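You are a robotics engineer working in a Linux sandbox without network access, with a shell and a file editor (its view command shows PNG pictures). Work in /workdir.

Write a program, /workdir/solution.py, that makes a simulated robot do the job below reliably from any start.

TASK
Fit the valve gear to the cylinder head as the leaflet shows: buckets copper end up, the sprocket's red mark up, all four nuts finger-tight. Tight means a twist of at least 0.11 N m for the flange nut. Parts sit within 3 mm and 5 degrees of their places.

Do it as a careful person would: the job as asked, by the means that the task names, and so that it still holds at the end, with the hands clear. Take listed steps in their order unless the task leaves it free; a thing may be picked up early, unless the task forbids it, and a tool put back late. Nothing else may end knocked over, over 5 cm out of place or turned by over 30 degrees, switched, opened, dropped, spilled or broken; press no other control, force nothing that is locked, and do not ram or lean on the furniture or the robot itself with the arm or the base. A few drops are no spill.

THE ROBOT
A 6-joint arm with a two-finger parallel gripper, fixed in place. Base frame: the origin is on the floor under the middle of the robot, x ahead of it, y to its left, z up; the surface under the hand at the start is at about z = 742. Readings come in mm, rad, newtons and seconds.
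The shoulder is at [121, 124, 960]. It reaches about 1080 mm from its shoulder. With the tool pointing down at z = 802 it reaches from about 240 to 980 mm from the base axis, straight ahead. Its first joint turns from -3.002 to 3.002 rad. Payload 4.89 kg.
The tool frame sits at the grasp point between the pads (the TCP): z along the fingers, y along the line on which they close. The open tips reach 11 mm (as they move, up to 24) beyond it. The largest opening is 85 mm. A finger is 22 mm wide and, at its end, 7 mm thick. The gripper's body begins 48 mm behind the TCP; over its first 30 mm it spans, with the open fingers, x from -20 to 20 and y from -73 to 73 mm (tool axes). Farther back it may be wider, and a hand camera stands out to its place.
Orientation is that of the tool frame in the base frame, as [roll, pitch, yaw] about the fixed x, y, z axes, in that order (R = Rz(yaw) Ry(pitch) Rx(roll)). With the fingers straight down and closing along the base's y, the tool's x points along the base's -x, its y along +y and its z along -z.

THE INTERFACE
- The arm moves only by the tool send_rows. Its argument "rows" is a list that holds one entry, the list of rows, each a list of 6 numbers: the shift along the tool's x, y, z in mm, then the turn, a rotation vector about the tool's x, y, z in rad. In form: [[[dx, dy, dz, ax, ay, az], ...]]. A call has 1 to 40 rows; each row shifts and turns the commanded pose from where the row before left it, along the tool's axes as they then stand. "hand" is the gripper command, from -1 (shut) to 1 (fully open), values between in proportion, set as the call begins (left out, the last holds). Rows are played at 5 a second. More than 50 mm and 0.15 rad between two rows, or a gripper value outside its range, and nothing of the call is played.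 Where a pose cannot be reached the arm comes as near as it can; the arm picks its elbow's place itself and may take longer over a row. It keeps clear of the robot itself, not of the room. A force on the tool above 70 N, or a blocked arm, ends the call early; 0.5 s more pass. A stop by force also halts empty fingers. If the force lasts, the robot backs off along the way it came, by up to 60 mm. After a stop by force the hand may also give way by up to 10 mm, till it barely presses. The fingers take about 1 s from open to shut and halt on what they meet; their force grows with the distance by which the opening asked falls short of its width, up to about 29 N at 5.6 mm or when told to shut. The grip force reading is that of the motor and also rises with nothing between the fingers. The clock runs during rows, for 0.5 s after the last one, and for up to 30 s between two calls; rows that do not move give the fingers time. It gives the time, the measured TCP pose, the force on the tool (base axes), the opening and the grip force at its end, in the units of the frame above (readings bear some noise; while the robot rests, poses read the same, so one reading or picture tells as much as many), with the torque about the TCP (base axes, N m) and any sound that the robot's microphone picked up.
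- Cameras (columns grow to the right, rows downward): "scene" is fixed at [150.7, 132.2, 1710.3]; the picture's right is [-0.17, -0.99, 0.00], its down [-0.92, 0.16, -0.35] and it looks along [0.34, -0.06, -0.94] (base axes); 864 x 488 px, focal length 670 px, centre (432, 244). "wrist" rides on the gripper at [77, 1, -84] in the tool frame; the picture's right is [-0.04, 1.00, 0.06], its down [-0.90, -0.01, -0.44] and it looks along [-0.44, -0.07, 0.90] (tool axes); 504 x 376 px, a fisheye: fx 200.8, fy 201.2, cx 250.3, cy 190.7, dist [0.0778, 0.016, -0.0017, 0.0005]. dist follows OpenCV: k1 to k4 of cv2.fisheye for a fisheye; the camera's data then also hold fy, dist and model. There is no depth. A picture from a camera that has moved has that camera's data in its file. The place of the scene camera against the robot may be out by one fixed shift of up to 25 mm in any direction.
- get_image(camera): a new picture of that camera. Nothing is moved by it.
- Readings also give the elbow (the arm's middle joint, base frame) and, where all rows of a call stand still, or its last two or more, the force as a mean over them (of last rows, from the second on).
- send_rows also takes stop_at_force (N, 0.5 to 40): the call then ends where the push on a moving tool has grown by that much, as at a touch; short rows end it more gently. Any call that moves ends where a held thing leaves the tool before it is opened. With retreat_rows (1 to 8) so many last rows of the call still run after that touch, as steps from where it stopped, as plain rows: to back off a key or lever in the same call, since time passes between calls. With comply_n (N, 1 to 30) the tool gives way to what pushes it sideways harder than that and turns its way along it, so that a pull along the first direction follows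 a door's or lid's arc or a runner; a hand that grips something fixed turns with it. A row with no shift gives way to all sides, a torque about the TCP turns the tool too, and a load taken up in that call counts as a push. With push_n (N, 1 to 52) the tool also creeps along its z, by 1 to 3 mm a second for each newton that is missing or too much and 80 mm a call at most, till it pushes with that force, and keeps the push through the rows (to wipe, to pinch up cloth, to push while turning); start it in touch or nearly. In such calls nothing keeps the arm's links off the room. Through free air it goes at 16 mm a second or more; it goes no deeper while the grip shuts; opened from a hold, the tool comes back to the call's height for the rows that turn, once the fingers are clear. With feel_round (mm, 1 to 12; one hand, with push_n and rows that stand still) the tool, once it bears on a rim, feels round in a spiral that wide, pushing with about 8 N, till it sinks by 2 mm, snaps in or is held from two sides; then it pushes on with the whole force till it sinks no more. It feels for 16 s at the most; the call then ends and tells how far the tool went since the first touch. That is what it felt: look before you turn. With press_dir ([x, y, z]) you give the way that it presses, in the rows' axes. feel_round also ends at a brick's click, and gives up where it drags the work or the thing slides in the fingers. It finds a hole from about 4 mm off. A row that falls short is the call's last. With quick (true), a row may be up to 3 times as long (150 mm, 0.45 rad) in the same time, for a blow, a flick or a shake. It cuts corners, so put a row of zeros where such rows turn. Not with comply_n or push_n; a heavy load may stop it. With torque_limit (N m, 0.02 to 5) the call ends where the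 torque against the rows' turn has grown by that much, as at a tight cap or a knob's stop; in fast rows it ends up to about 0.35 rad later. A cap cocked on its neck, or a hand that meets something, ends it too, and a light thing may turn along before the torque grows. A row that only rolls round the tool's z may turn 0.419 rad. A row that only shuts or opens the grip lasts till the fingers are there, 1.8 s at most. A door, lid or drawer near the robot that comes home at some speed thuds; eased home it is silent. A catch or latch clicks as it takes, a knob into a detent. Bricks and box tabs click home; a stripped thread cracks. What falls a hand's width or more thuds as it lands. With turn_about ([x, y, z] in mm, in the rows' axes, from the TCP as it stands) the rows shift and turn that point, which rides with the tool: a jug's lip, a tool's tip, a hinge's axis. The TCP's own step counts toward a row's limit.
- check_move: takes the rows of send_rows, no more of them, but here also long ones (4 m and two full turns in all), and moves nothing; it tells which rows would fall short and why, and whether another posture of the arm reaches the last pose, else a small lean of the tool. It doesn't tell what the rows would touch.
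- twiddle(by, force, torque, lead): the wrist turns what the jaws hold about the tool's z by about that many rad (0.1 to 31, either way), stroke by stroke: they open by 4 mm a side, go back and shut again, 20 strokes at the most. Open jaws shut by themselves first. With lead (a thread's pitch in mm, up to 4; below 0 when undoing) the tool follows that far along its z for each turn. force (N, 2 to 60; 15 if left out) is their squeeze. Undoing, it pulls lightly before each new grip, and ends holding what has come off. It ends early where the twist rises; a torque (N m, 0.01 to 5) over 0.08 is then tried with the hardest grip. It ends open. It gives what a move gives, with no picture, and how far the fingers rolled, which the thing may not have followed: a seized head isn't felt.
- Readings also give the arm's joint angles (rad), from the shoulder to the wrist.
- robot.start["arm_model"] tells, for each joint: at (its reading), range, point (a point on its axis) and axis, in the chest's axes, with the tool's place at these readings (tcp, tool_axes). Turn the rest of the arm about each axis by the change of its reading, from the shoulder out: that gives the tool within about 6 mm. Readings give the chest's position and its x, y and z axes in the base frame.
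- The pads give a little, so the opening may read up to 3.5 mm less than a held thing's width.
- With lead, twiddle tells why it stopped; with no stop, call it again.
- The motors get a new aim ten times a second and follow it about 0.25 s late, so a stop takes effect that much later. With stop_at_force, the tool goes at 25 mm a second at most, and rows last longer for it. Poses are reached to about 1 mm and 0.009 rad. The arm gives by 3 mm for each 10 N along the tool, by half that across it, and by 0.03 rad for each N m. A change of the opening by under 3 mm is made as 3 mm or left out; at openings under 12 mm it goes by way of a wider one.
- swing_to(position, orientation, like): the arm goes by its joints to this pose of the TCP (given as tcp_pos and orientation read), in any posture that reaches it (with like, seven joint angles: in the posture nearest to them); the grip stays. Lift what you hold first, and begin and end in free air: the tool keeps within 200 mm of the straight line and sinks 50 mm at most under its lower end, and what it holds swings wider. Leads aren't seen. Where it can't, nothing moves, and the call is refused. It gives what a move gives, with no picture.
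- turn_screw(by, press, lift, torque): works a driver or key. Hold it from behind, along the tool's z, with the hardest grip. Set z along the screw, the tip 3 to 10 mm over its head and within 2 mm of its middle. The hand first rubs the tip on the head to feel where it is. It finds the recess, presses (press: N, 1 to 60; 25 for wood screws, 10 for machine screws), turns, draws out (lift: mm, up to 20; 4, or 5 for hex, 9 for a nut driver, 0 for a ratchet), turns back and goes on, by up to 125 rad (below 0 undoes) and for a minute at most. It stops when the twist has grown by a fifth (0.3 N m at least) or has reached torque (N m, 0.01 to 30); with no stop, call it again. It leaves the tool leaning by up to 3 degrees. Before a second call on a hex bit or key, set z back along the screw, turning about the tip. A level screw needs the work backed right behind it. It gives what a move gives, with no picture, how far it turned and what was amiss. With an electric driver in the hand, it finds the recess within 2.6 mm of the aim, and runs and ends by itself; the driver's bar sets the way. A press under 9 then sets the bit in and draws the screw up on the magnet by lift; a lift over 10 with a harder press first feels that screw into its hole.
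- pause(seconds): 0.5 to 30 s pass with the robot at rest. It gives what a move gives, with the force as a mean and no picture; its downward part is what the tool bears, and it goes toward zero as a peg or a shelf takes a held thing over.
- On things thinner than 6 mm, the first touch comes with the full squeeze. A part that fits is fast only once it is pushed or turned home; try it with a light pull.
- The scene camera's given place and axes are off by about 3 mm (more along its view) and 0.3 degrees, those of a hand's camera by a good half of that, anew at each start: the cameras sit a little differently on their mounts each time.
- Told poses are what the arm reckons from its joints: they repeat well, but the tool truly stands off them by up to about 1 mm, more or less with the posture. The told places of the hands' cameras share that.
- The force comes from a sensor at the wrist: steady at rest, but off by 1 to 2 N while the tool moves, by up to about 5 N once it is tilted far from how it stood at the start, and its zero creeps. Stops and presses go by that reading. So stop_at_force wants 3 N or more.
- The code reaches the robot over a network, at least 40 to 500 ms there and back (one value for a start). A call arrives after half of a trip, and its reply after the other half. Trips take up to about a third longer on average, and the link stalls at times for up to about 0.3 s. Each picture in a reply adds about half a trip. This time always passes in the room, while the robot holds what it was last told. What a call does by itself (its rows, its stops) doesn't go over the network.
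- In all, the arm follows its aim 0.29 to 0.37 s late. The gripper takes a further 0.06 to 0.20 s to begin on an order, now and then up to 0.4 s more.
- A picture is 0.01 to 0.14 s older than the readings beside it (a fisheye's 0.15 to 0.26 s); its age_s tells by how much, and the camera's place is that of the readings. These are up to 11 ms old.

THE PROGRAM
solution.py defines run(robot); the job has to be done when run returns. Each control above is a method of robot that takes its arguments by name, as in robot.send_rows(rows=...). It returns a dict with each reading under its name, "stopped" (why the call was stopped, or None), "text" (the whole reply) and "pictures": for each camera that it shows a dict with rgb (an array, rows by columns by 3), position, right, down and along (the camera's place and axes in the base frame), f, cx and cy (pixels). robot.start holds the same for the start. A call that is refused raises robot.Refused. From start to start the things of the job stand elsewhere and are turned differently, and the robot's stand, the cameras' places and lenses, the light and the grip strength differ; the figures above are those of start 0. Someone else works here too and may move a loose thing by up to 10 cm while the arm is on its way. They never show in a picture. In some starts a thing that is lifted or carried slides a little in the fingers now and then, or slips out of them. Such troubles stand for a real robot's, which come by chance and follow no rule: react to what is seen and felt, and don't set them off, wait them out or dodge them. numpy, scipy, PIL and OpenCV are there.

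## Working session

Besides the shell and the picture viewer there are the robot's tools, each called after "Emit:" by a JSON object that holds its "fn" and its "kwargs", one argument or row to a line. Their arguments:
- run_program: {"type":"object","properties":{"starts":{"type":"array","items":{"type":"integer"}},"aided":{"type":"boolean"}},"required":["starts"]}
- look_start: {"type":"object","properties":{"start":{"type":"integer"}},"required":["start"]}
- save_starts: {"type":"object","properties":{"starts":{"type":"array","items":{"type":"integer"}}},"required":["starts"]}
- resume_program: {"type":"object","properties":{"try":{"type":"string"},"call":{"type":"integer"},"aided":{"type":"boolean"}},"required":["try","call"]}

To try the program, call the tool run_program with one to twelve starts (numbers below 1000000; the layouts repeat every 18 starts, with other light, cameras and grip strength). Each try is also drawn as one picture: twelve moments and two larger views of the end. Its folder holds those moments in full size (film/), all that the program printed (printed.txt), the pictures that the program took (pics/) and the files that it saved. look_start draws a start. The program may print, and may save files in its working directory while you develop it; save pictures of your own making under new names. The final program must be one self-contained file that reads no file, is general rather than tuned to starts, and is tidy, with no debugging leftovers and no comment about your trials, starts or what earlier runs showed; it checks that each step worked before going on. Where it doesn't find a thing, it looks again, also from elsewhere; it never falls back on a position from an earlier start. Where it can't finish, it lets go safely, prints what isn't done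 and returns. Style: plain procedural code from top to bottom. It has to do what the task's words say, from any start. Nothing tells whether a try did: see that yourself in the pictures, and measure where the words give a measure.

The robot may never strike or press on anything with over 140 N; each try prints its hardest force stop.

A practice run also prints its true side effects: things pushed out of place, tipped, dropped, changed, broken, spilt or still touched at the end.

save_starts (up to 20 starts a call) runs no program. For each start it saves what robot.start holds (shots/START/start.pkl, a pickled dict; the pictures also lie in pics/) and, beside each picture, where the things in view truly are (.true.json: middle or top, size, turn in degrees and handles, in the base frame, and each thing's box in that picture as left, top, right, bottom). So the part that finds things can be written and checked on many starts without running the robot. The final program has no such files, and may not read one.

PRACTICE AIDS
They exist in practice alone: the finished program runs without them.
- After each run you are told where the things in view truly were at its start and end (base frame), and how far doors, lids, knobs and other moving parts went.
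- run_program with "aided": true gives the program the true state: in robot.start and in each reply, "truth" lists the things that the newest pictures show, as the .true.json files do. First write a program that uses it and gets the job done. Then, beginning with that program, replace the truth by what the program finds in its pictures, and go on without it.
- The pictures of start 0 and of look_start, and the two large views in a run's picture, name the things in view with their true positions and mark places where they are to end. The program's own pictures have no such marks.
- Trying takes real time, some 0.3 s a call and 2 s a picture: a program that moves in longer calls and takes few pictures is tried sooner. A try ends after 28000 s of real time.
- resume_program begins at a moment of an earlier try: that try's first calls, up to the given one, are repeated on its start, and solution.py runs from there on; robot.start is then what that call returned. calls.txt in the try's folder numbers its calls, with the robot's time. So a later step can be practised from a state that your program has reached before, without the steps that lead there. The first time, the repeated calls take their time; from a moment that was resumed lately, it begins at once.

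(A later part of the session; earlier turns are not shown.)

View /workdir/v/scenes0.png

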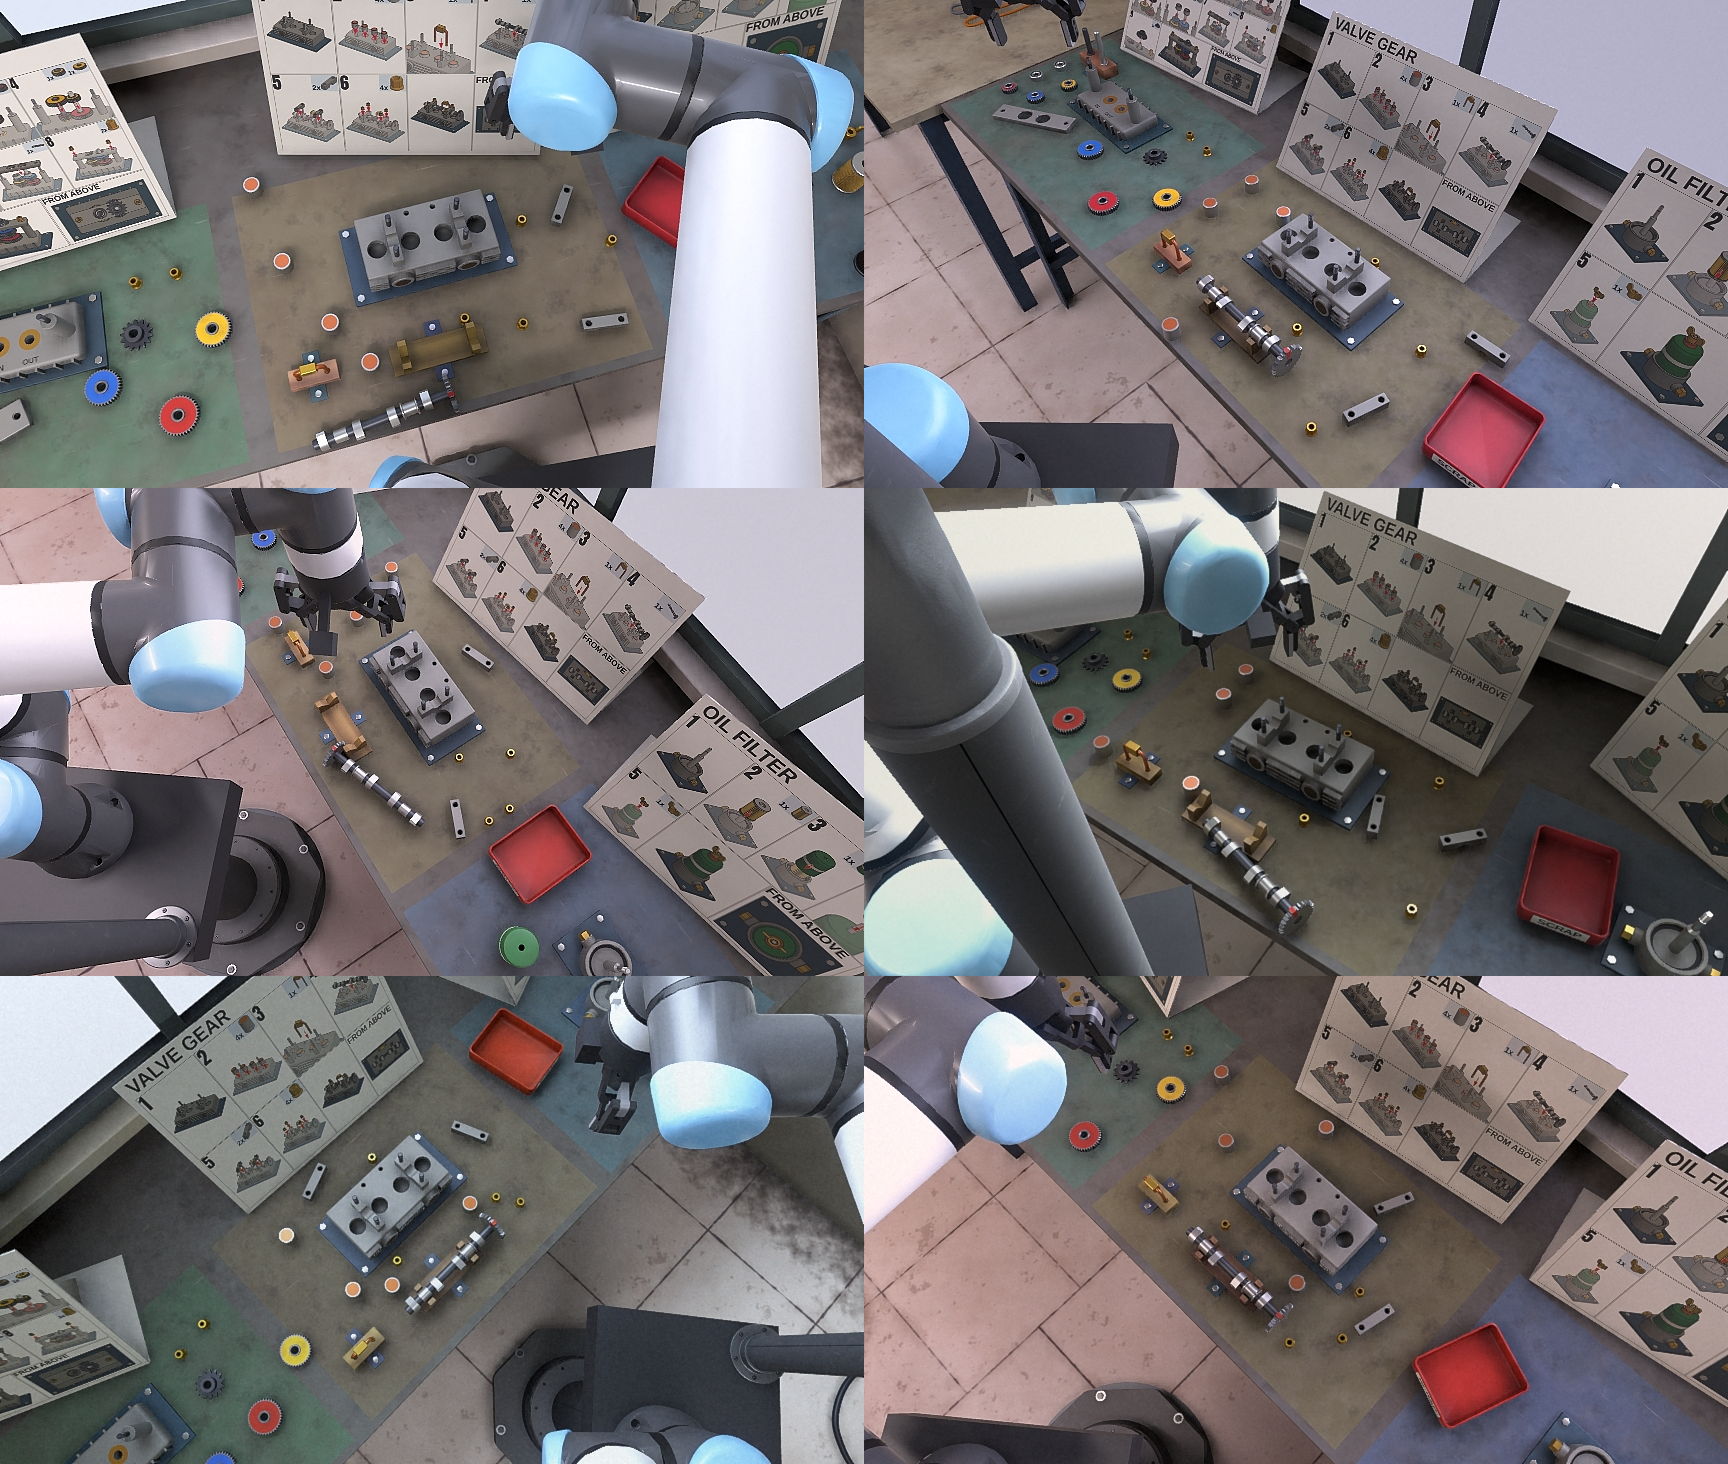

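View /workdir/v/leaf0.png

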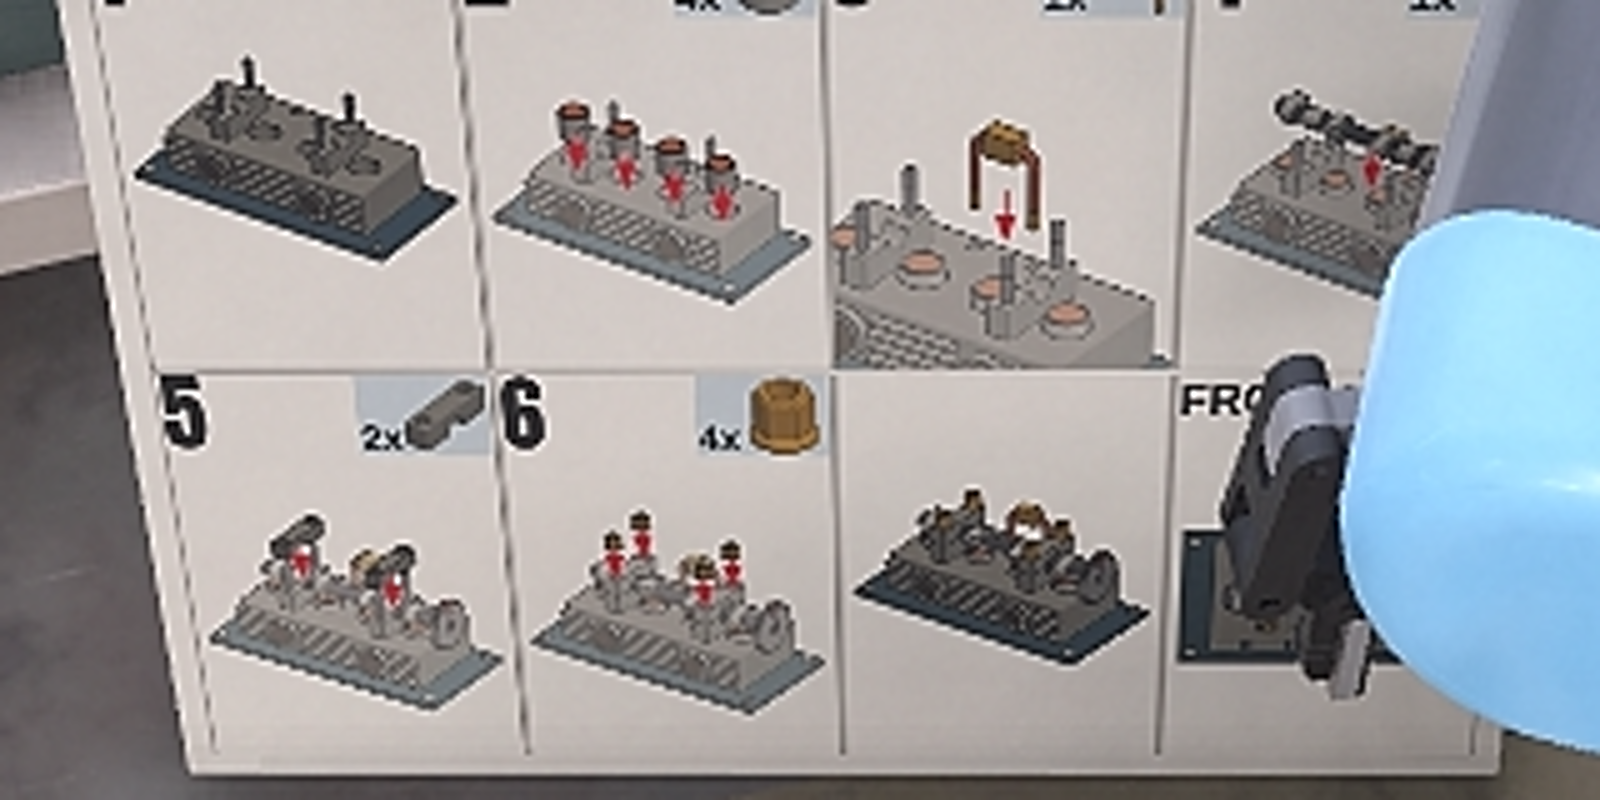

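View /workdir/v/scenes1.png

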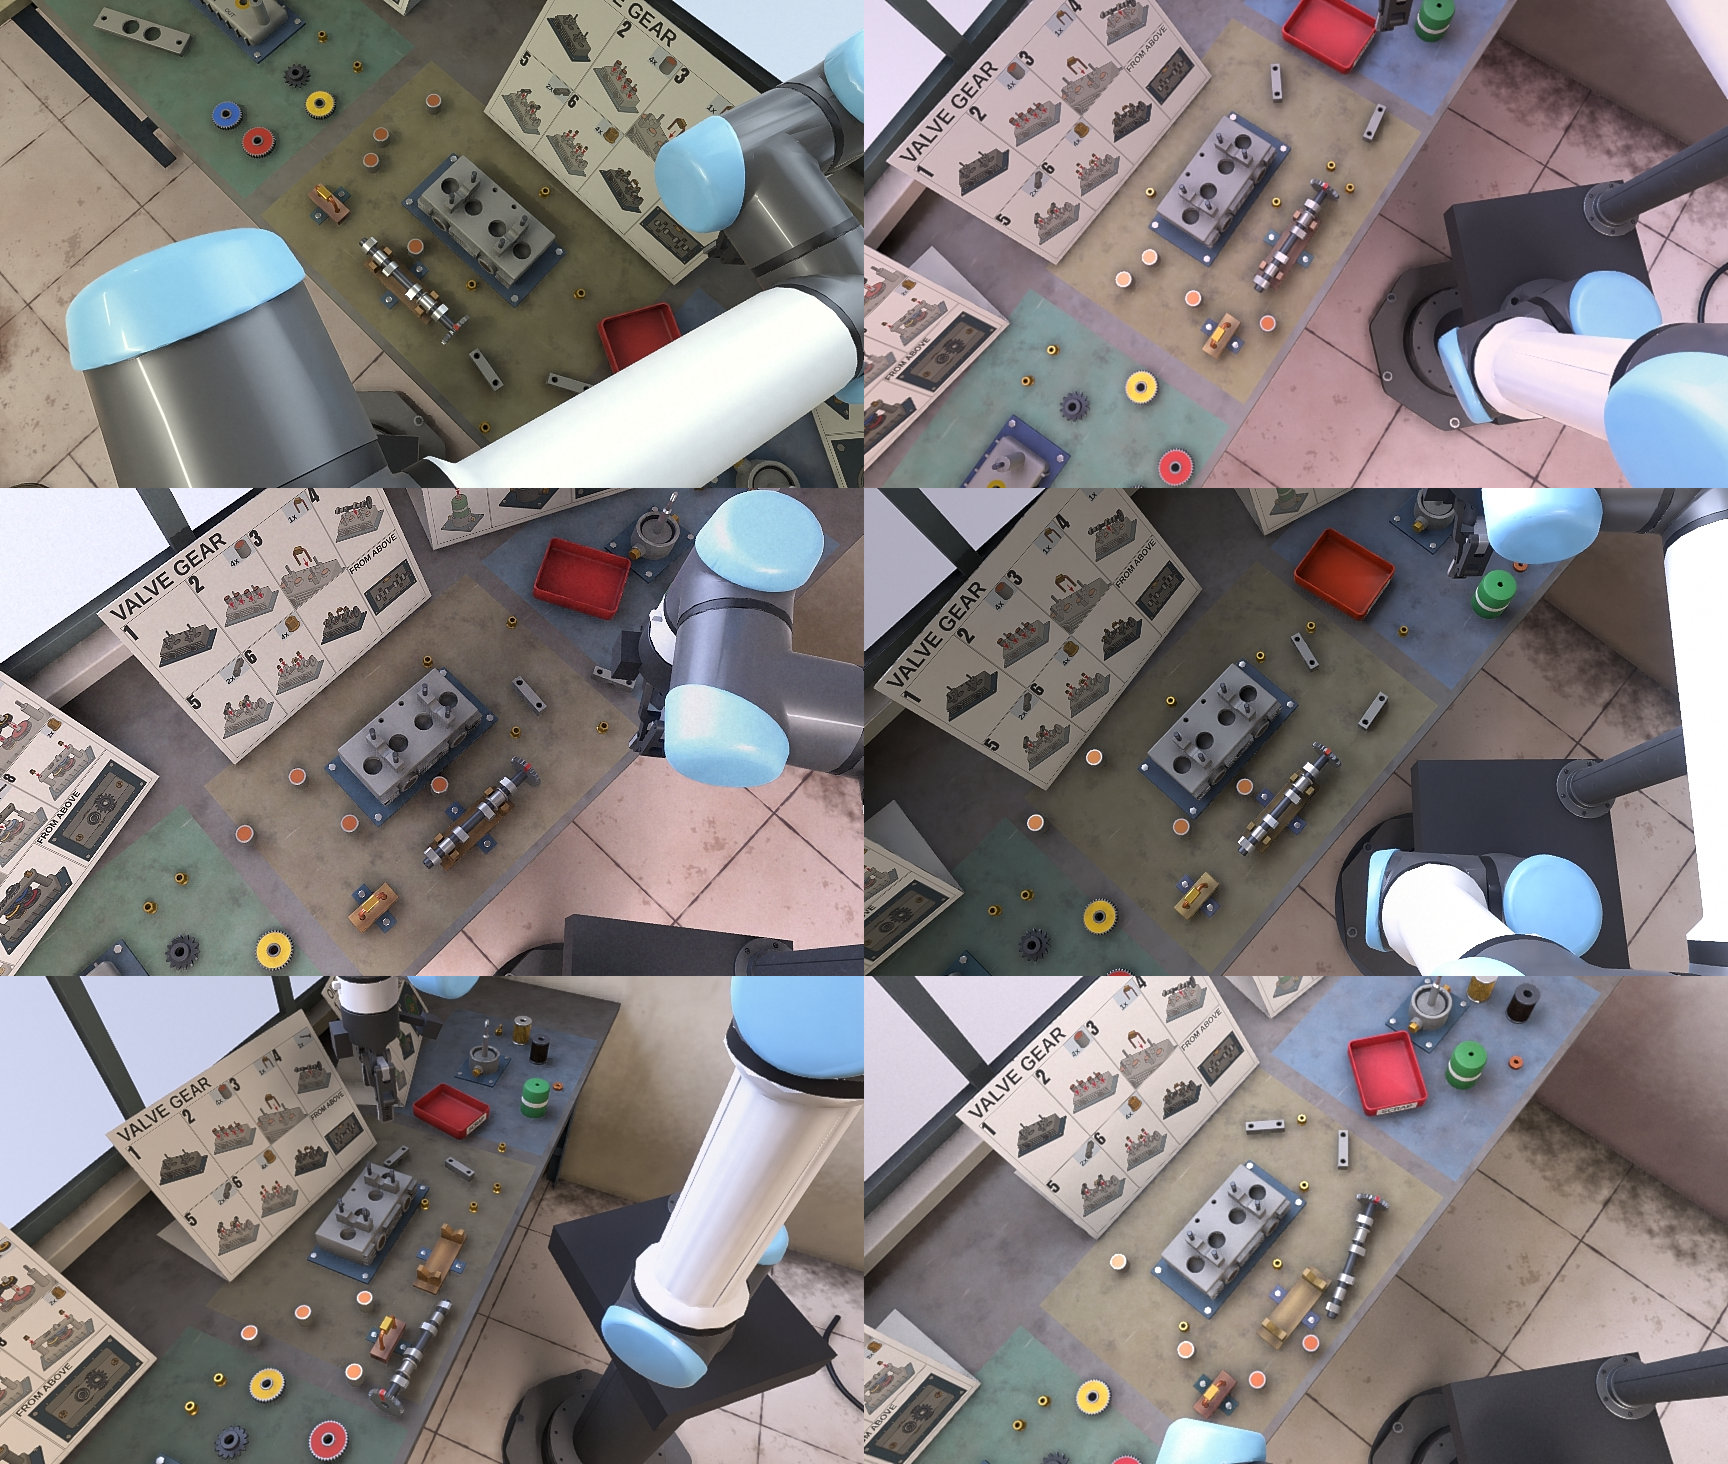

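View /workdir/v/scenes2.png

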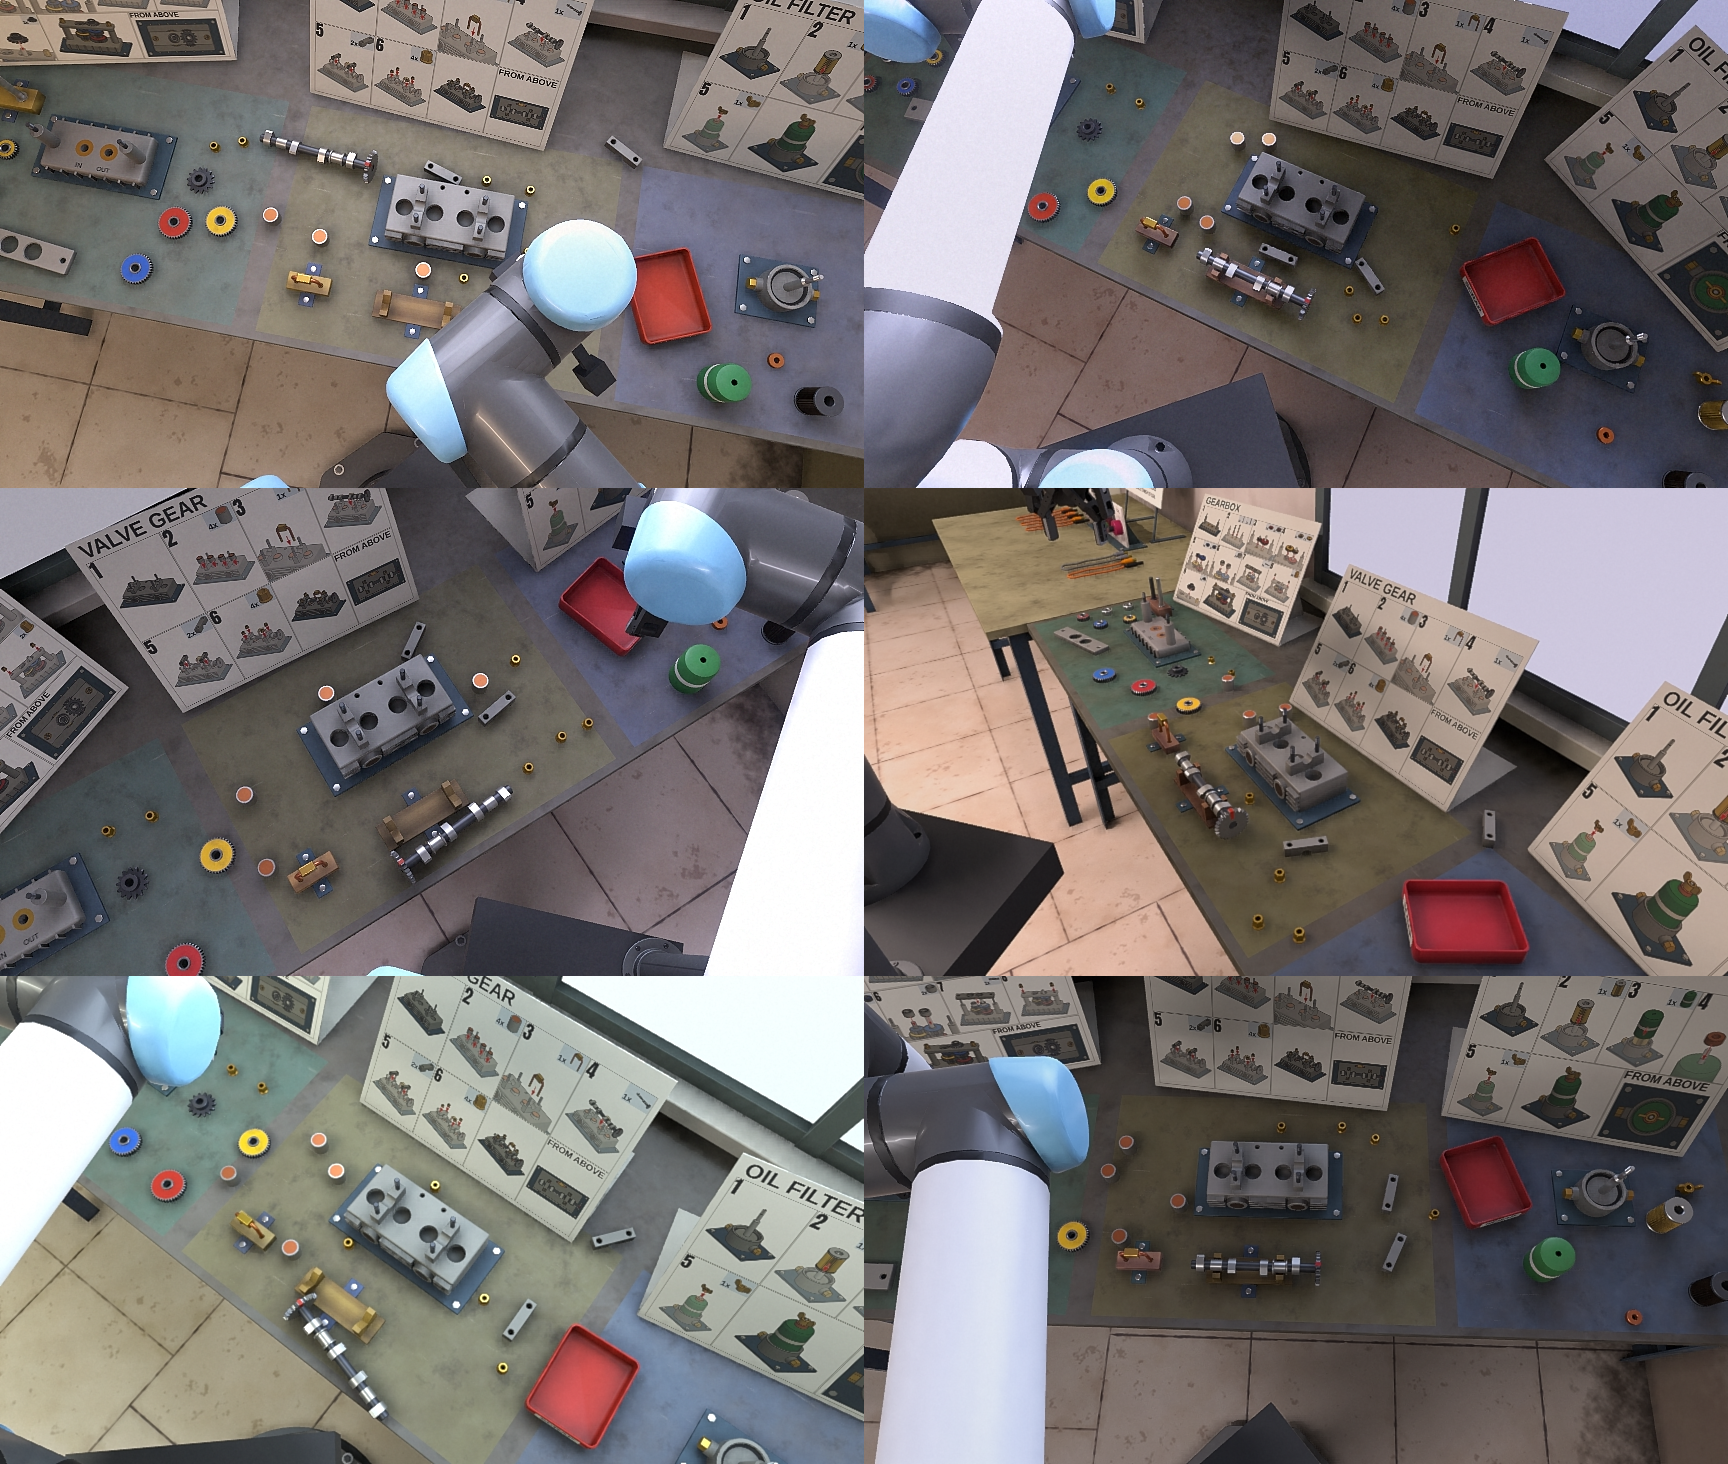

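```bash
cd /workdir; python3 -c "
import json
for i in range(18):
    d={}
    for c in ('scene','wrist'):
        for t in json.load(open(f'shots/{i}/pics/000_{c}.true.json'))['things']:
            d[(t['name'],tuple(t['centre']))]=t
    print('---',i)
    for k,t in sorted(d.items()):
        print('  ',t['name'],t['centre'],t['size'],t['yaw'],t['tilt'],t['foot_top_z'],{a:b for a,b in t.items() if a not in('name','centre','size','yaw','tilt','foot_top_z','box')} or '')
" | grep -v -e 'filter cover' -e 'scrap' | awk '/---/ || /camshaft/ || /pipe/ || /leaflet/ || !/ 0 \[/ || !/(bucket|nut|cap)/' 
```

```text
--- 0
   camshaft [260.0, 168.0, 761.0] [203.0, 54.0, 54.0] -79.0 12 [721.0, 800.0] 
   oil pipe [337.0, 257.0, 775.0] [47.0, 12.0, 58.0] -84.0 0 [746.0, 804.0] 
   valve gear leaflet [758.0, 54.0, 875.0] [420.0, 193.0, 265.0] -100.0 0 [742.0, 1007.0] 
--- 1
   camshaft [341.0, -291.0, 774.0] [203.0, 54.0, 54.0] -136.0 0 [747.0, 801.0] 
   chain sprocket [743.0, -94.0, 748.0] [45.0, 45.0, 15.0] -77.0 0 [740.0, 755.0] 
   large blue gear [759.0, 35.0, 747.0] [48.0, 48.0, 14.0] 164.0 0 [740.0, 754.0] 
   large red gear [610.0, -22.0, 747.0] [53.0, 53.0, 14.0] -174.0 0 [740.0, 754.0] 
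   large yellow gear [622.0, -135.0, 747.0] [50.0, 50.0, 14.0] 173.0 0 [740.0, 754.0] 
   oil pipe [485.0, -165.0, 773.0] [47.0, 12.0, 58.0] -136.0 0 [744.0, 802.0] 
--- 2
   camshaft [180.0, -456.0, 753.0] [203.0, 54.0, 54.0] 57.0 12 [713.0, 792.0] 
   oil pipe [439.0, -274.0, 767.0] [47.0, 12.0, 58.0] -142.0 0 [738.0, 796.0] 
--- 3
   camshaft [192.0, -294.0, 754.0] [203.0, 54.0, 54.0] -154.0 12 [717.0, 790.0] 
   oil pipe [414.0, -165.0, 765.0] [47.0, 12.0, 58.0] -138.0 0 [736.0, 794.0] 
   valve gear leaflet [495.0, -618.0, 865.0] [420.0, 193.0, 265.0] -143.0 0 [732.0, 997.0] 
--- 4
   camshaft [399.0, -251.0, 777.0] [203.0, 54.0, 54.0] -128.0 0 [750.0, 804.0] 
   oil pipe [525.0, -106.0, 776.0] [47.0, 12.0, 58.0] -128.0 0 [747.0, 805.0] 
--- 5
   camshaft [410.0, -324.0, 771.0] [203.0, 54.0, 54.0] -128.0 0 [744.0, 798.0] 
   chain sprocket [765.0, -85.0, 744.0] [45.0, 45.0, 15.0] 178.0 0 [737.0, 752.0] 
   large red gear [631.0, -38.0, 744.0] [53.0, 53.0, 14.0] -88.0 0 [737.0, 751.0] 
   large yellow gear [734.0, -171.0, 744.0] [50.0, 50.0, 14.0] -118.0 0 [737.0, 751.0] 
   oil pipe [537.0, -181.0, 770.0] [47.0, 12.0, 58.0] -128.0 0 [741.0, 799.0] 
--- 6
   camshaft [137.0, 348.0, 780.0] [203.0, 54.0, 54.0] -42.0 0 [753.0, 806.0] 
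   filter leaflet [832.0, 227.0, 878.0] [420.0, 193.0, 265.0] -77.0 0 [745.0, 1011.0] 
   oil pipe [1.0, 483.0, 778.0] [47.0, 12.0, 58.0] -42.0 0 [749.0, 807.0] 
   valve gear leaflet [466.0, 587.0, 878.0] [420.0, 193.0, 265.0] -44.0 0 [745.0, 1011.0] 
--- 7
   camshaft [426.0, -203.0, 778.0] [203.0, 54.0, 54.0] -132.0 0 [751.0, 805.0] 
   oil pipe [561.0, -67.0, 777.0] [47.0, 12.0, 58.0] -132.0 0 [748.0, 806.0] 
--- 8
   camshaft [299.0, -338.0, 766.0] [203.0, 54.0, 54.0] -130.0 0 [740.0, 793.0] 
   oil pipe [430.0, -198.0, 765.0] [47.0, 12.0, 58.0] -130.0 0 [736.0, 794.0] 
--- 9
   camshaft [363.0, -156.0, 773.0] [203.0, 54.0, 54.0] -131.0 0 [746.0, 800.0] 
   oil pipe [497.0, -20.0, 772.0] [47.0, 12.0, 58.0] -131.0 0 [743.0, 801.0] 
--- 10
   camshaft [447.0, -86.0, 756.0] [203.0, 54.0, 54.0] 45.0 12 [716.0, 795.0] 
   oil pipe [486.0, -121.0, 770.0] [47.0, 12.0, 58.0] -133.0 0 [741.0, 799.0] 
   valve gear leaflet [614.0, -520.0, 870.0] [420.0, 193.0, 265.0] -141.0 0 [737.0, 1002.0] 
--- 11
   camshaft [263.0, -432.0, 757.0] [203.0, 54.0, 54.0] -120.0 12 [718.0, 797.0] 
   chain sprocket [753.0, -190.0, 746.0] [45.0, 45.0, 15.0] -138.0 0 [738.0, 753.0] 
   large blue gear [748.0, -99.0, 745.0] [48.0, 48.0, 14.0] -113.0 0 [738.0, 752.0] 
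   large red gear [649.0, -165.0, 745.0] [53.0, 53.0, 14.0] -147.0 0 [738.0, 752.0] 
   large yellow gear [688.0, -283.0, 745.0] [50.0, 50.0, 14.0] -152.0 0 [738.0, 752.0] 
   oil pipe [505.0, -258.0, 771.0] [47.0, 12.0, 58.0] -137.0 0 [742.0, 800.0] 
--- 12
   camshaft [647.0, -355.0, 768.0] [203.0, 54.0, 54.0] -145.0 12 [729.0, 808.0] 
   oil pipe [474.0, -214.0, 782.0] [47.0, 12.0, 58.0] -139.0 0 [753.0, 811.0] 
--- 13
   camshaft [314.0, -246.0, 773.0] [203.0, 54.0, 54.0] -134.0 0 [746.0, 800.0] 
   chain sprocket [690.0, -45.0, 746.0] [45.0, 45.0, 15.0] -134.0 0 [739.0, 754.0] 
   large red gear [563.0, 64.0, 746.0] [53.0, 53.0, 14.0] -143.0 0 [739.0, 753.0] 
   large yellow gear [559.0, -40.0, 746.0] [50.0, 50.0, 14.0] -153.0 0 [739.0, 753.0] 
   oil pipe [453.0, -114.0, 772.0] [47.0, 12.0, 58.0] -134.0 0 [743.0, 801.0] 
--- 14
   camshaft [211.0, -308.0, 763.0] [203.0, 54.0, 54.0] 49.0 12 [723.0, 802.0] 
   oil pipe [401.0, -201.0, 777.0] [47.0, 12.0, 58.0] -136.0 0 [748.0, 806.0] 
--- 15
   camshaft [354.0, -358.0, 773.0] [203.0, 54.0, 54.0] -132.0 0 [746.0, 799.0] 
   chain sprocket [739.0, -129.0, 746.0] [45.0, 45.0, 15.0] -100.0 0 [739.0, 754.0] 
   large blue gear [676.0, 19.0, 746.0] [48.0, 48.0, 14.0] -140.0 0 [739.0, 753.0] 
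   large red gear [652.0, -90.0, 746.0] [53.0, 53.0, 14.0] 171.0 0 [739.0, 753.0] 
   large yellow gear [611.0, -213.0, 746.0] [50.0, 50.0, 14.0] -85.0 0 [739.0, 753.0] 
   oil pipe [488.0, -222.0, 772.0] [47.0, 12.0, 58.0] -132.0 0 [743.0, 801.0] 
--- 16
   camshaft [262.0, -222.0, 753.0] [203.0, 54.0, 54.0] 35.0 8 [715.0, 791.0] 
   chain sprocket [709.0, -2.0, 741.0] [45.0, 45.0, 15.0] -179.0 0 [734.0, 749.0] 
   large red gear [562.0, 43.0, 741.0] [53.0, 53.0, 14.0] -130.0 0 [734.0, 748.0] 
   large yellow gear [627.0, -91.0, 741.0] [50.0, 50.0, 14.0] -79.0 0 [734.0, 748.0] 
   oil pipe [473.0, -93.0, 767.0] [47.0, 12.0, 58.0] -131.0 0 [738.0, 796.0] 
--- 17
   camshaft [338.0, -327.0, 780.0] [203.0, 54.0, 54.0] -132.0 0 [753.0, 807.0] 
   chain sprocket [730.0, -109.0, 753.0] [45.0, 45.0, 15.0] -173.0 0 [746.0, 761.0] 
   large blue gear [659.0, 15.0, 753.0] [48.0, 48.0, 14.0] -90.0 0 [746.0, 760.0] 
   large red gear [602.0, -53.0, 753.0] [53.0, 53.0, 14.0] -119.0 0 [746.0, 760.0] 
   large yellow gear [579.0, -131.0, 753.0] [50.0, 50.0, 14.0] -105.0 0 [746.0, 760.0] 
   oil pipe [473.0, -191.0, 779.0] [47.0, 12.0, 58.0] -132.0 0 [750.0, 808.0] 
```

Emit:
{"fn": "look_start", "kwargs": {
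  "start": 8
}}

```text
t: 0.0
tcp_pos: [146.8, -414.5, 1041.1]
orientation: [3.141, 0.0, -3.142]
ft_force: [0.0, 0.0, 0.0]
moment: [0.0, 0.0, 0.0]
finger_gap: 85.1
gripper_force: 0.0
joint angles: [-1.686, -0.185, 0.0, 2.0, 1.813, 1.571, -1.686]
elbow: [75.8, 76.8, 1378.0]
chest position: [0.1, 0.1, 959.9]
chest axes: [[1.0, 0.0, 0.0], [0.0, 1.0, 0.0], [0.0, 0.0, 1.0]]
pictures: runs/002_start8/pics/000_scene.png, runs/002_start8/pics/000_wrist.png
```

```bash
cd /workdir; python3 -c "
import json
for i in range(18):
    d={}
    for c in ('scene','wrist'):
        for t in json.load(open(f'shots/{i}/pics/000_{c}.true.json'))['things']:
            d[(t['name'],tuple(t['centre']))]=t
    print('---',i, [(t['name'].split()[-1],[int(x) for x in t['centre'][:2]],t['tilt']) for k,t in sorted(d.items()) if any(w in t['name'] for w in ('nut','bucket','cap'))], set(t['name'] for t in d.values() if 'nut' in t['name']))
"
```

```text
--- 0 [('cap', [342, -166], 0), ('cap', [533, -149], 0), ('nut', [360, -50], 0), ('nut', [382, 32], 0), ('nut', [464, -211], 0), ('nut', [519, -83], 0), ('bucket', [339, 176], 0), ('bucket', [405, 224], 0), ('bucket', [509, 284], 0), ('bucket', [642, 319], 0)] {'flange nut'}
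--- 1 [('cap', [209, -469], 0), ('cap', [307, -656], 0), ('nut', [181, -394], 0), ('nut', [304, -558], 0), ('nut', [340, -374], 0), ('nut', [473, -503], 0), ('bucket', [335, -184], 0), ('bucket', [573, -349], 0), ('bucket', [593, -218], 0), ('bucket', [655, -289], 0)] {'flange nut'}
--- 2 [('cap', [139, -600], 0), ('cap', [450, -617], 0), ('nut', [140, -654], 0), ('nut', [165, -689], 0), ('nut', [249, -595], 0), ('nut', [265, -687], 0), ('bucket', [399, -334], 0), ('bucket', [485, -223], 0), ('bucket', [514, -376], 0), ('bucket', [628, -433], 0)] {'flange nut'}
--- 3 [('cap', [167, -596], 0), ('cap', [236, -490], 0), ('nut', [85, -488], 0), ('nut', [257, -388], 0), ('nut', [270, -603], 0), ('nut', [395, -496], 0), ('bucket', [351, -239], 0), ('bucket', [466, -115], 0), ('bucket', [520, -319], 0), ('bucket', [568, -366], 0)] {'flange nut'}
--- 4 [('cap', [393, -499], 0), ('cap', [652, -376], 0), ('nut', [293, -382], 0), ('nut', [335, -386], 0), ('nut', [491, -255], 0), ('nut', [559, -432], 0), ('bucket', [380, -365], 0), ('bucket', [493, -212], 0), ('bucket', [556, -197], 0), ('bucket', [680, -273], 0)] {'flange nut'}
--- 5 [('cap', [363, -547], 0), ('cap', [555, -569], 0), ('nut', [316, -420], 0), ('nut', [330, -500], 0), ('nut', [405, -522], 0), ('nut', [495, -298], 0), ('nut', [815, -190], 0), ('bucket', [407, -423], 0), ('bucket', [637, -282], 0), ('bucket', [677, -448], 0), ('bucket', [766, -258], 0)] {'flange nut', 'pillar nut'}
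--- 6 [('cap', [258, 229], 0), ('cap', [383, 212], 0), ('nut', [234, 359], 0), ('nut', [259, 146], 0), ('nut', [350, 519], 0), ('nut', [403, 352], 0), ('bucket', [64, 555], 0), ('bucket', [78, 602], 0), ('bucket', [144, 412], 0), ('bucket', [162, 668], 0)] {'flange nut'}
--- 7 [('cap', [254, -389], 0), ('cap', [411, -488], 0), ('nut', [315, -280], 0), ('nut', [341, -324], 0), ('nut', [442, -274], 0), ('nut', [650, -323], 0), ('bucket', [484, -74], 0), ('bucket', [597, -132], 0), ('bucket', [660, -209], 0), ('bucket', [705, -179], 0)] {'flange nut'}
--- 8 [('cap', [107, -591], 0), ('cap', [237, -546], 0), ('nut', [120, -508], 0), ('nut', [253, -484], 0), ('nut', [274, -676], 0), ('nut', [402, -588], 0), ('bucket', [359, -381], 0), ('bucket', [481, -309], 0), ('bucket', [568, -369], 0), ('bucket', [627, -275], 0)] {'flange nut'}
--- 9 [('cap', [222, -307], 0), ('cap', [331, -410], 0), ('nut', [165, -448], 0), ('nut', [320, -457], 0), ('nut', [404, -404], 0), ('nut', [549, -327], 0), ('bucket', [426, -183], 0), ('bucket', [523, -122], 0), ('bucket', [663, -231], 0), ('bucket', [745, -129], 0)] {'flange nut'}
--- 10 [('cap', [251, -445], 0), ('cap', [364, -515], 0), ('nut', [142, -481], 0), ('nut', [197, -375], 0), ('nut', [259, -343], 0), ('nut', [345, -378], 0), ('bucket', [505, -197], 0), ('bucket', [550, -77], 0), ('bucket', [605, -201], 0), ('bucket', [691, -190], 0)] {'flange nut'}
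--- 11 [('cap', [243, -623], 0), ('cap', [367, -686], 0), ('nut', [302, -691], 0), ('nut', [318, -569], 0), ('nut', [382, -444], 0), ('nut', [542, -368], 0), ('bucket', [351, -309], 0), ('bucket', [439, -268], 0), ('bucket', [540, -329], 0), ('bucket', [631, -483], 0)] {'flange nut'}
--- 12 [('cap', [327, -769], 0), ('cap', [487, -502], 0), ('nut', [294, -528], 0), ('nut', [326, -417], 0), ('nut', [373, -600], 0), ('nut', [432, -553], 0), ('bucket', [211, -470], 0), ('bucket', [375, -372], 0), ('bucket', [523, -273], 0), ('bucket', [603, -232], 0)] {'flange nut'}
--- 13 [('cap', [262, -434], 0), ('cap', [347, -300], 0), ('nut', [185, -432], 0), ('nut', [202, -390], 0), ('nut', [250, -394], 0), ('nut', [295, -605], 0), ('nut', [711, -147], 0), ('bucket', [437, -201], 0), ('bucket', [483, -174], 0), ('bucket', [554, -350], 0), ('bucket', [574, -297], 0)] {'flange nut', 'pillar nut'}
--- 14 [('cap', [189, -506], 0), ('cap', [342, -588], 0), ('nut', [46, -513], 0), ('nut', [82, -483], 0), ('nut', [124, -423], 0), ('nut', [175, -593], 0), ('bucket', [223, -539], 0), ('bucket', [452, -467], 0), ('bucket', [466, -191], 0), ('bucket', [528, -286], 0)] {'flange nut'}
--- 15 [('cap', [295, -545], 0), ('cap', [407, -810], 0), ('nut', [147, -575], 0), ('nut', [152, -518], 0), ('nut', [234, -523], 0), ('nut', [377, -428], 0), ('bucket', [531, -180], 0), ('bucket', [587, -355], 0), ('bucket', [629, -416], 0), ('bucket', [706, -264], 0)] {'flange nut'}
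--- 16 [('cap', [301, -484], 0), ('cap', [415, -643], 0), ('nut', [234, -451], 0), ('nut', [337, -436], 0), ('nut', [441, -238], 0), ('nut', [526, -379], 0), ('nut', [731, -103], 0), ('bucket', [435, -152], 0), ('bucket', [557, -225], 0), ('bucket', [567, -56], 0), ('bucket', [614, -199], 0)] {'flange nut', 'pillar nut'}
--- 17 [('cap', [215, -516], 0), ('cap', [296, -582], 0), ('nut', [222, -615], 0), ('nut', [388, -633], 0), ('nut', [443, -604], 0), ('nut', [512, -523], 0), ('bucket', [509, -299], 0), ('bucket', [522, -190], 0), ('bucket', [629, -242], 0), ('bucket', [653, -295], 0)] {'flange nut'}
```

View /workdir/runs/002_start8/pics/000_scene.png

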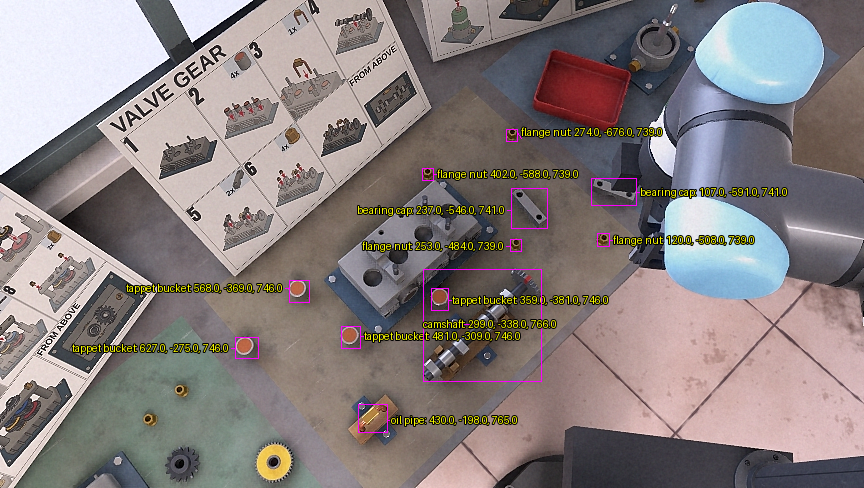

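```bash
cd /workdir; python3 -c "
import pickle,cv2,numpy as np
from scipy.spatial.transform import Rotation as Ro
ims=[pickle.load(open(f'shots/{i}/start.pkl','rb'))['pictures']['wrist']['rgb'][:,:,::-1] for i in range(18)]
g=np.vstack([np.hstack(ims[4*r:4*r+4]) for r in range(4)])
cv2.imwrite('v/wrists.png',g)
for i in range(18):
    s=pickle.load(open(f'shots/{i}/start.pkl','rb'))
    w=s['pictures']['wrist']
    R=Ro.from_euler('xyz',s['orientation']).as_matrix()
    print(i,np.round(R.T@(w['position']-s['tcp_pos']),1),np.round(R.T@w['along'],3),np.round(R.T@w['right'],3),w['f'],w['cx'],w['cy'],w['dist'],s['joint angles'], s['chest position'])
"
```

```text
0 [ 76.8   1.3 -83.8] [-0.439 -0.071  0.896] [-0.043  0.997  0.058] 200.8 250.3 190.7 [ 0.0778  0.016  -0.0017  0.0005] [-0.459, -0.101, 0.0, 1.895, 1.796, 1.571, -0.457] [-0.0, 0.0, 959.8]
1 [ 80.5   6.1 -85.6] [-0.467  0.058  0.882] [-0.023  0.997 -0.078] 207.8 256.4 192.0 [0.0864 0.0163 0.0014 0.0002] [-0.323, -0.026, 0.0, 1.688, 1.663, 1.571, -0.321] [0.1, -0.1, 959.9]
2 [ 79.1  -3.2 -82.3] [-0.429 -0.002  0.903] [-0.076  0.996 -0.034] 218.7 245.3 184.7 [ 0.0903  0.0013 -0.0005  0.0005] [-1.307, 0.002, 0.0, 1.737, 1.738, 1.573, -1.307] [0.0, -0.1, 960.0]
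3 [ 80.7   3.5 -81.4] [-0.359  0.052  0.932] [ 0.023  0.999 -0.046] 199.3 249.3 192.2 [0.0849 0.0099 0.0015 0.0015] [-1.271, -0.216, 0.0, 2.025, 1.81, 1.571, -1.274] [-0.2, -0.1, 960.2]
4 [ 75.4   1.5 -81. ] [-0.393 -0.047  0.918] [-0.01   0.999  0.046] 221.3 245.1 194.5 [0.0472 0.0221 0.001  0.0014] [-1.459, -0.038, 0.0, 1.824, 1.782, 1.567, -1.459] [-0.2, -0.1, 960.0]
5 [ 81.1  -2.5 -81.9] [-0.411 -0.035  0.911] [0.044 0.997 0.058] 197.0 248.7 180.2 [0.0751 0.0294 0.0001 0.0006] [-0.517, 0.073, 0.0, 1.649, 1.723, 1.571, -0.515] [-0.0, 0.1, 960.0]
6 [ 79.9   2.1 -82.5] [-0.464 -0.055  0.884] [-0.045  0.998  0.038] 208.9 255.9 188.2 [0.0896 0.0068 0.0002 0.0013] [0.51, 0.213, 0.0, 1.623, 1.836, 1.571, 0.51] [0.1, 0.2, 959.9]
7 [ 75.5  -3.1 -83.2] [-0.437 -0.02   0.899] [-0.082  0.997 -0.017] 212.5 250.8 190.2 [ 0.0475  0.0015 -0.0025  0.0007] [-1.335, -0.101, 0.0, 1.709, 1.607, 1.571, -1.335] [-0.0, -0.1, 960.0]
8 [ 84.1  -2.4 -86.2] [-0.369 -0.015  0.929] [-0.069  0.998 -0.012] 209.6 250.0 192.4 [0.0942 0.0295 0.0011 0.001 ] [-1.686, -0.185, 0.0, 2.0, 1.813, 1.571, -1.686] [0.1, 0.1, 959.9]
9 [ 75.1  -4.3 -81.5] [-0.422 -0.009  0.907] [-0.036  0.999 -0.007] 202.2 248.8 181.4 [0.131  0.0095 0.0011 0.001 ] [-1.632, -0.225, 0.0, 1.82, 1.597, 1.571, -1.634] [-0.0, 0.0, 960.0]
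10 [ 79.7   2.3 -81.7] [-0.451 -0.011  0.893] [-0.003  1.     0.011] 199.2 263.6 194.3 [ 0.0837  0.0166 -0.001   0.0011] [-1.059, 0.049, 0.0, 1.829, 1.876, 1.571, -1.059] [-0.0, -0.1, 960.2]
11 [ 77.2  -1.3 -81. ] [-0.416  0.021  0.909] [-0.034  0.999 -0.039] 198.7 256.3 189.2 [0.095  0.0058 0.0016 0.0003] [-0.349, 0.134, 0.0, 1.719, 1.852, 1.567, -0.347] [-0.1, 0.1, 959.7]
12 [ 74.1   5.9 -80.5] [-0.476  0.06   0.877] [ 0.021  0.998 -0.057] 202.1 251.9 195.4 [ 0.0764  0.0119 -0.0018  0.0009] [-1.52, -0.227, 0.0, 1.892, 1.667, 1.571, -1.52] [0.0, -0.3, 959.9]
13 [ 83.8   4.8 -86.8] [-0.442 -0.012  0.897] [0.011 1.    0.019] 206.4 247.4 191.6 [0.0644 0.0048 0.0009 0.0014] [-0.342, 0.152, 0.0, 1.649, 1.803, 1.571, -0.342] [0.2, 0.1, 960.0]
14 [ 79.    6.2 -84.4] [-0.403  0.005  0.915] [-0.022  1.    -0.015] 199.8 248.9 192.0 [0.1087 0.0134 0.0003 0.0007] [-1.799, 0.075, 0.0, 1.564, 1.639, 1.573, -1.803] [-0.1, 0.0, 960.0]
15 [ 74.8  -5.2 -83. ] [-0.365 -0.003  0.931] [0.043 0.999 0.021] 211.3 267.1 198.4 [ 0.0787 -0.0063 -0.0011  0.0005] [-0.424, -0.016, 0.0, 1.702, 1.688, 1.571, -0.422] [-0.0, -0.0, 959.9]
16 [ 81.    3.3 -80.4] [-0.441 -0.037  0.897] [0.022 0.998 0.052] 206.6 247.8 178.5 [ 0.0808  0.0213 -0.0013  0.0014] [-0.457, -0.045, 0.0, 1.698, 1.651, 1.569, -0.457] [-0.1, -0.1, 960.0]
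17 [ 82.    5.8 -81.7] [-0.358 -0.013  0.934] [-0.04   0.999 -0.002] 203.2 246.1 193.2 [ 0.0906 -0.0006 -0.0041  0.0016] [-0.543, -0.012, 0.0, 1.693, 1.681, 1.571, -0.543] [0.2, 0.0, 959.9]
```

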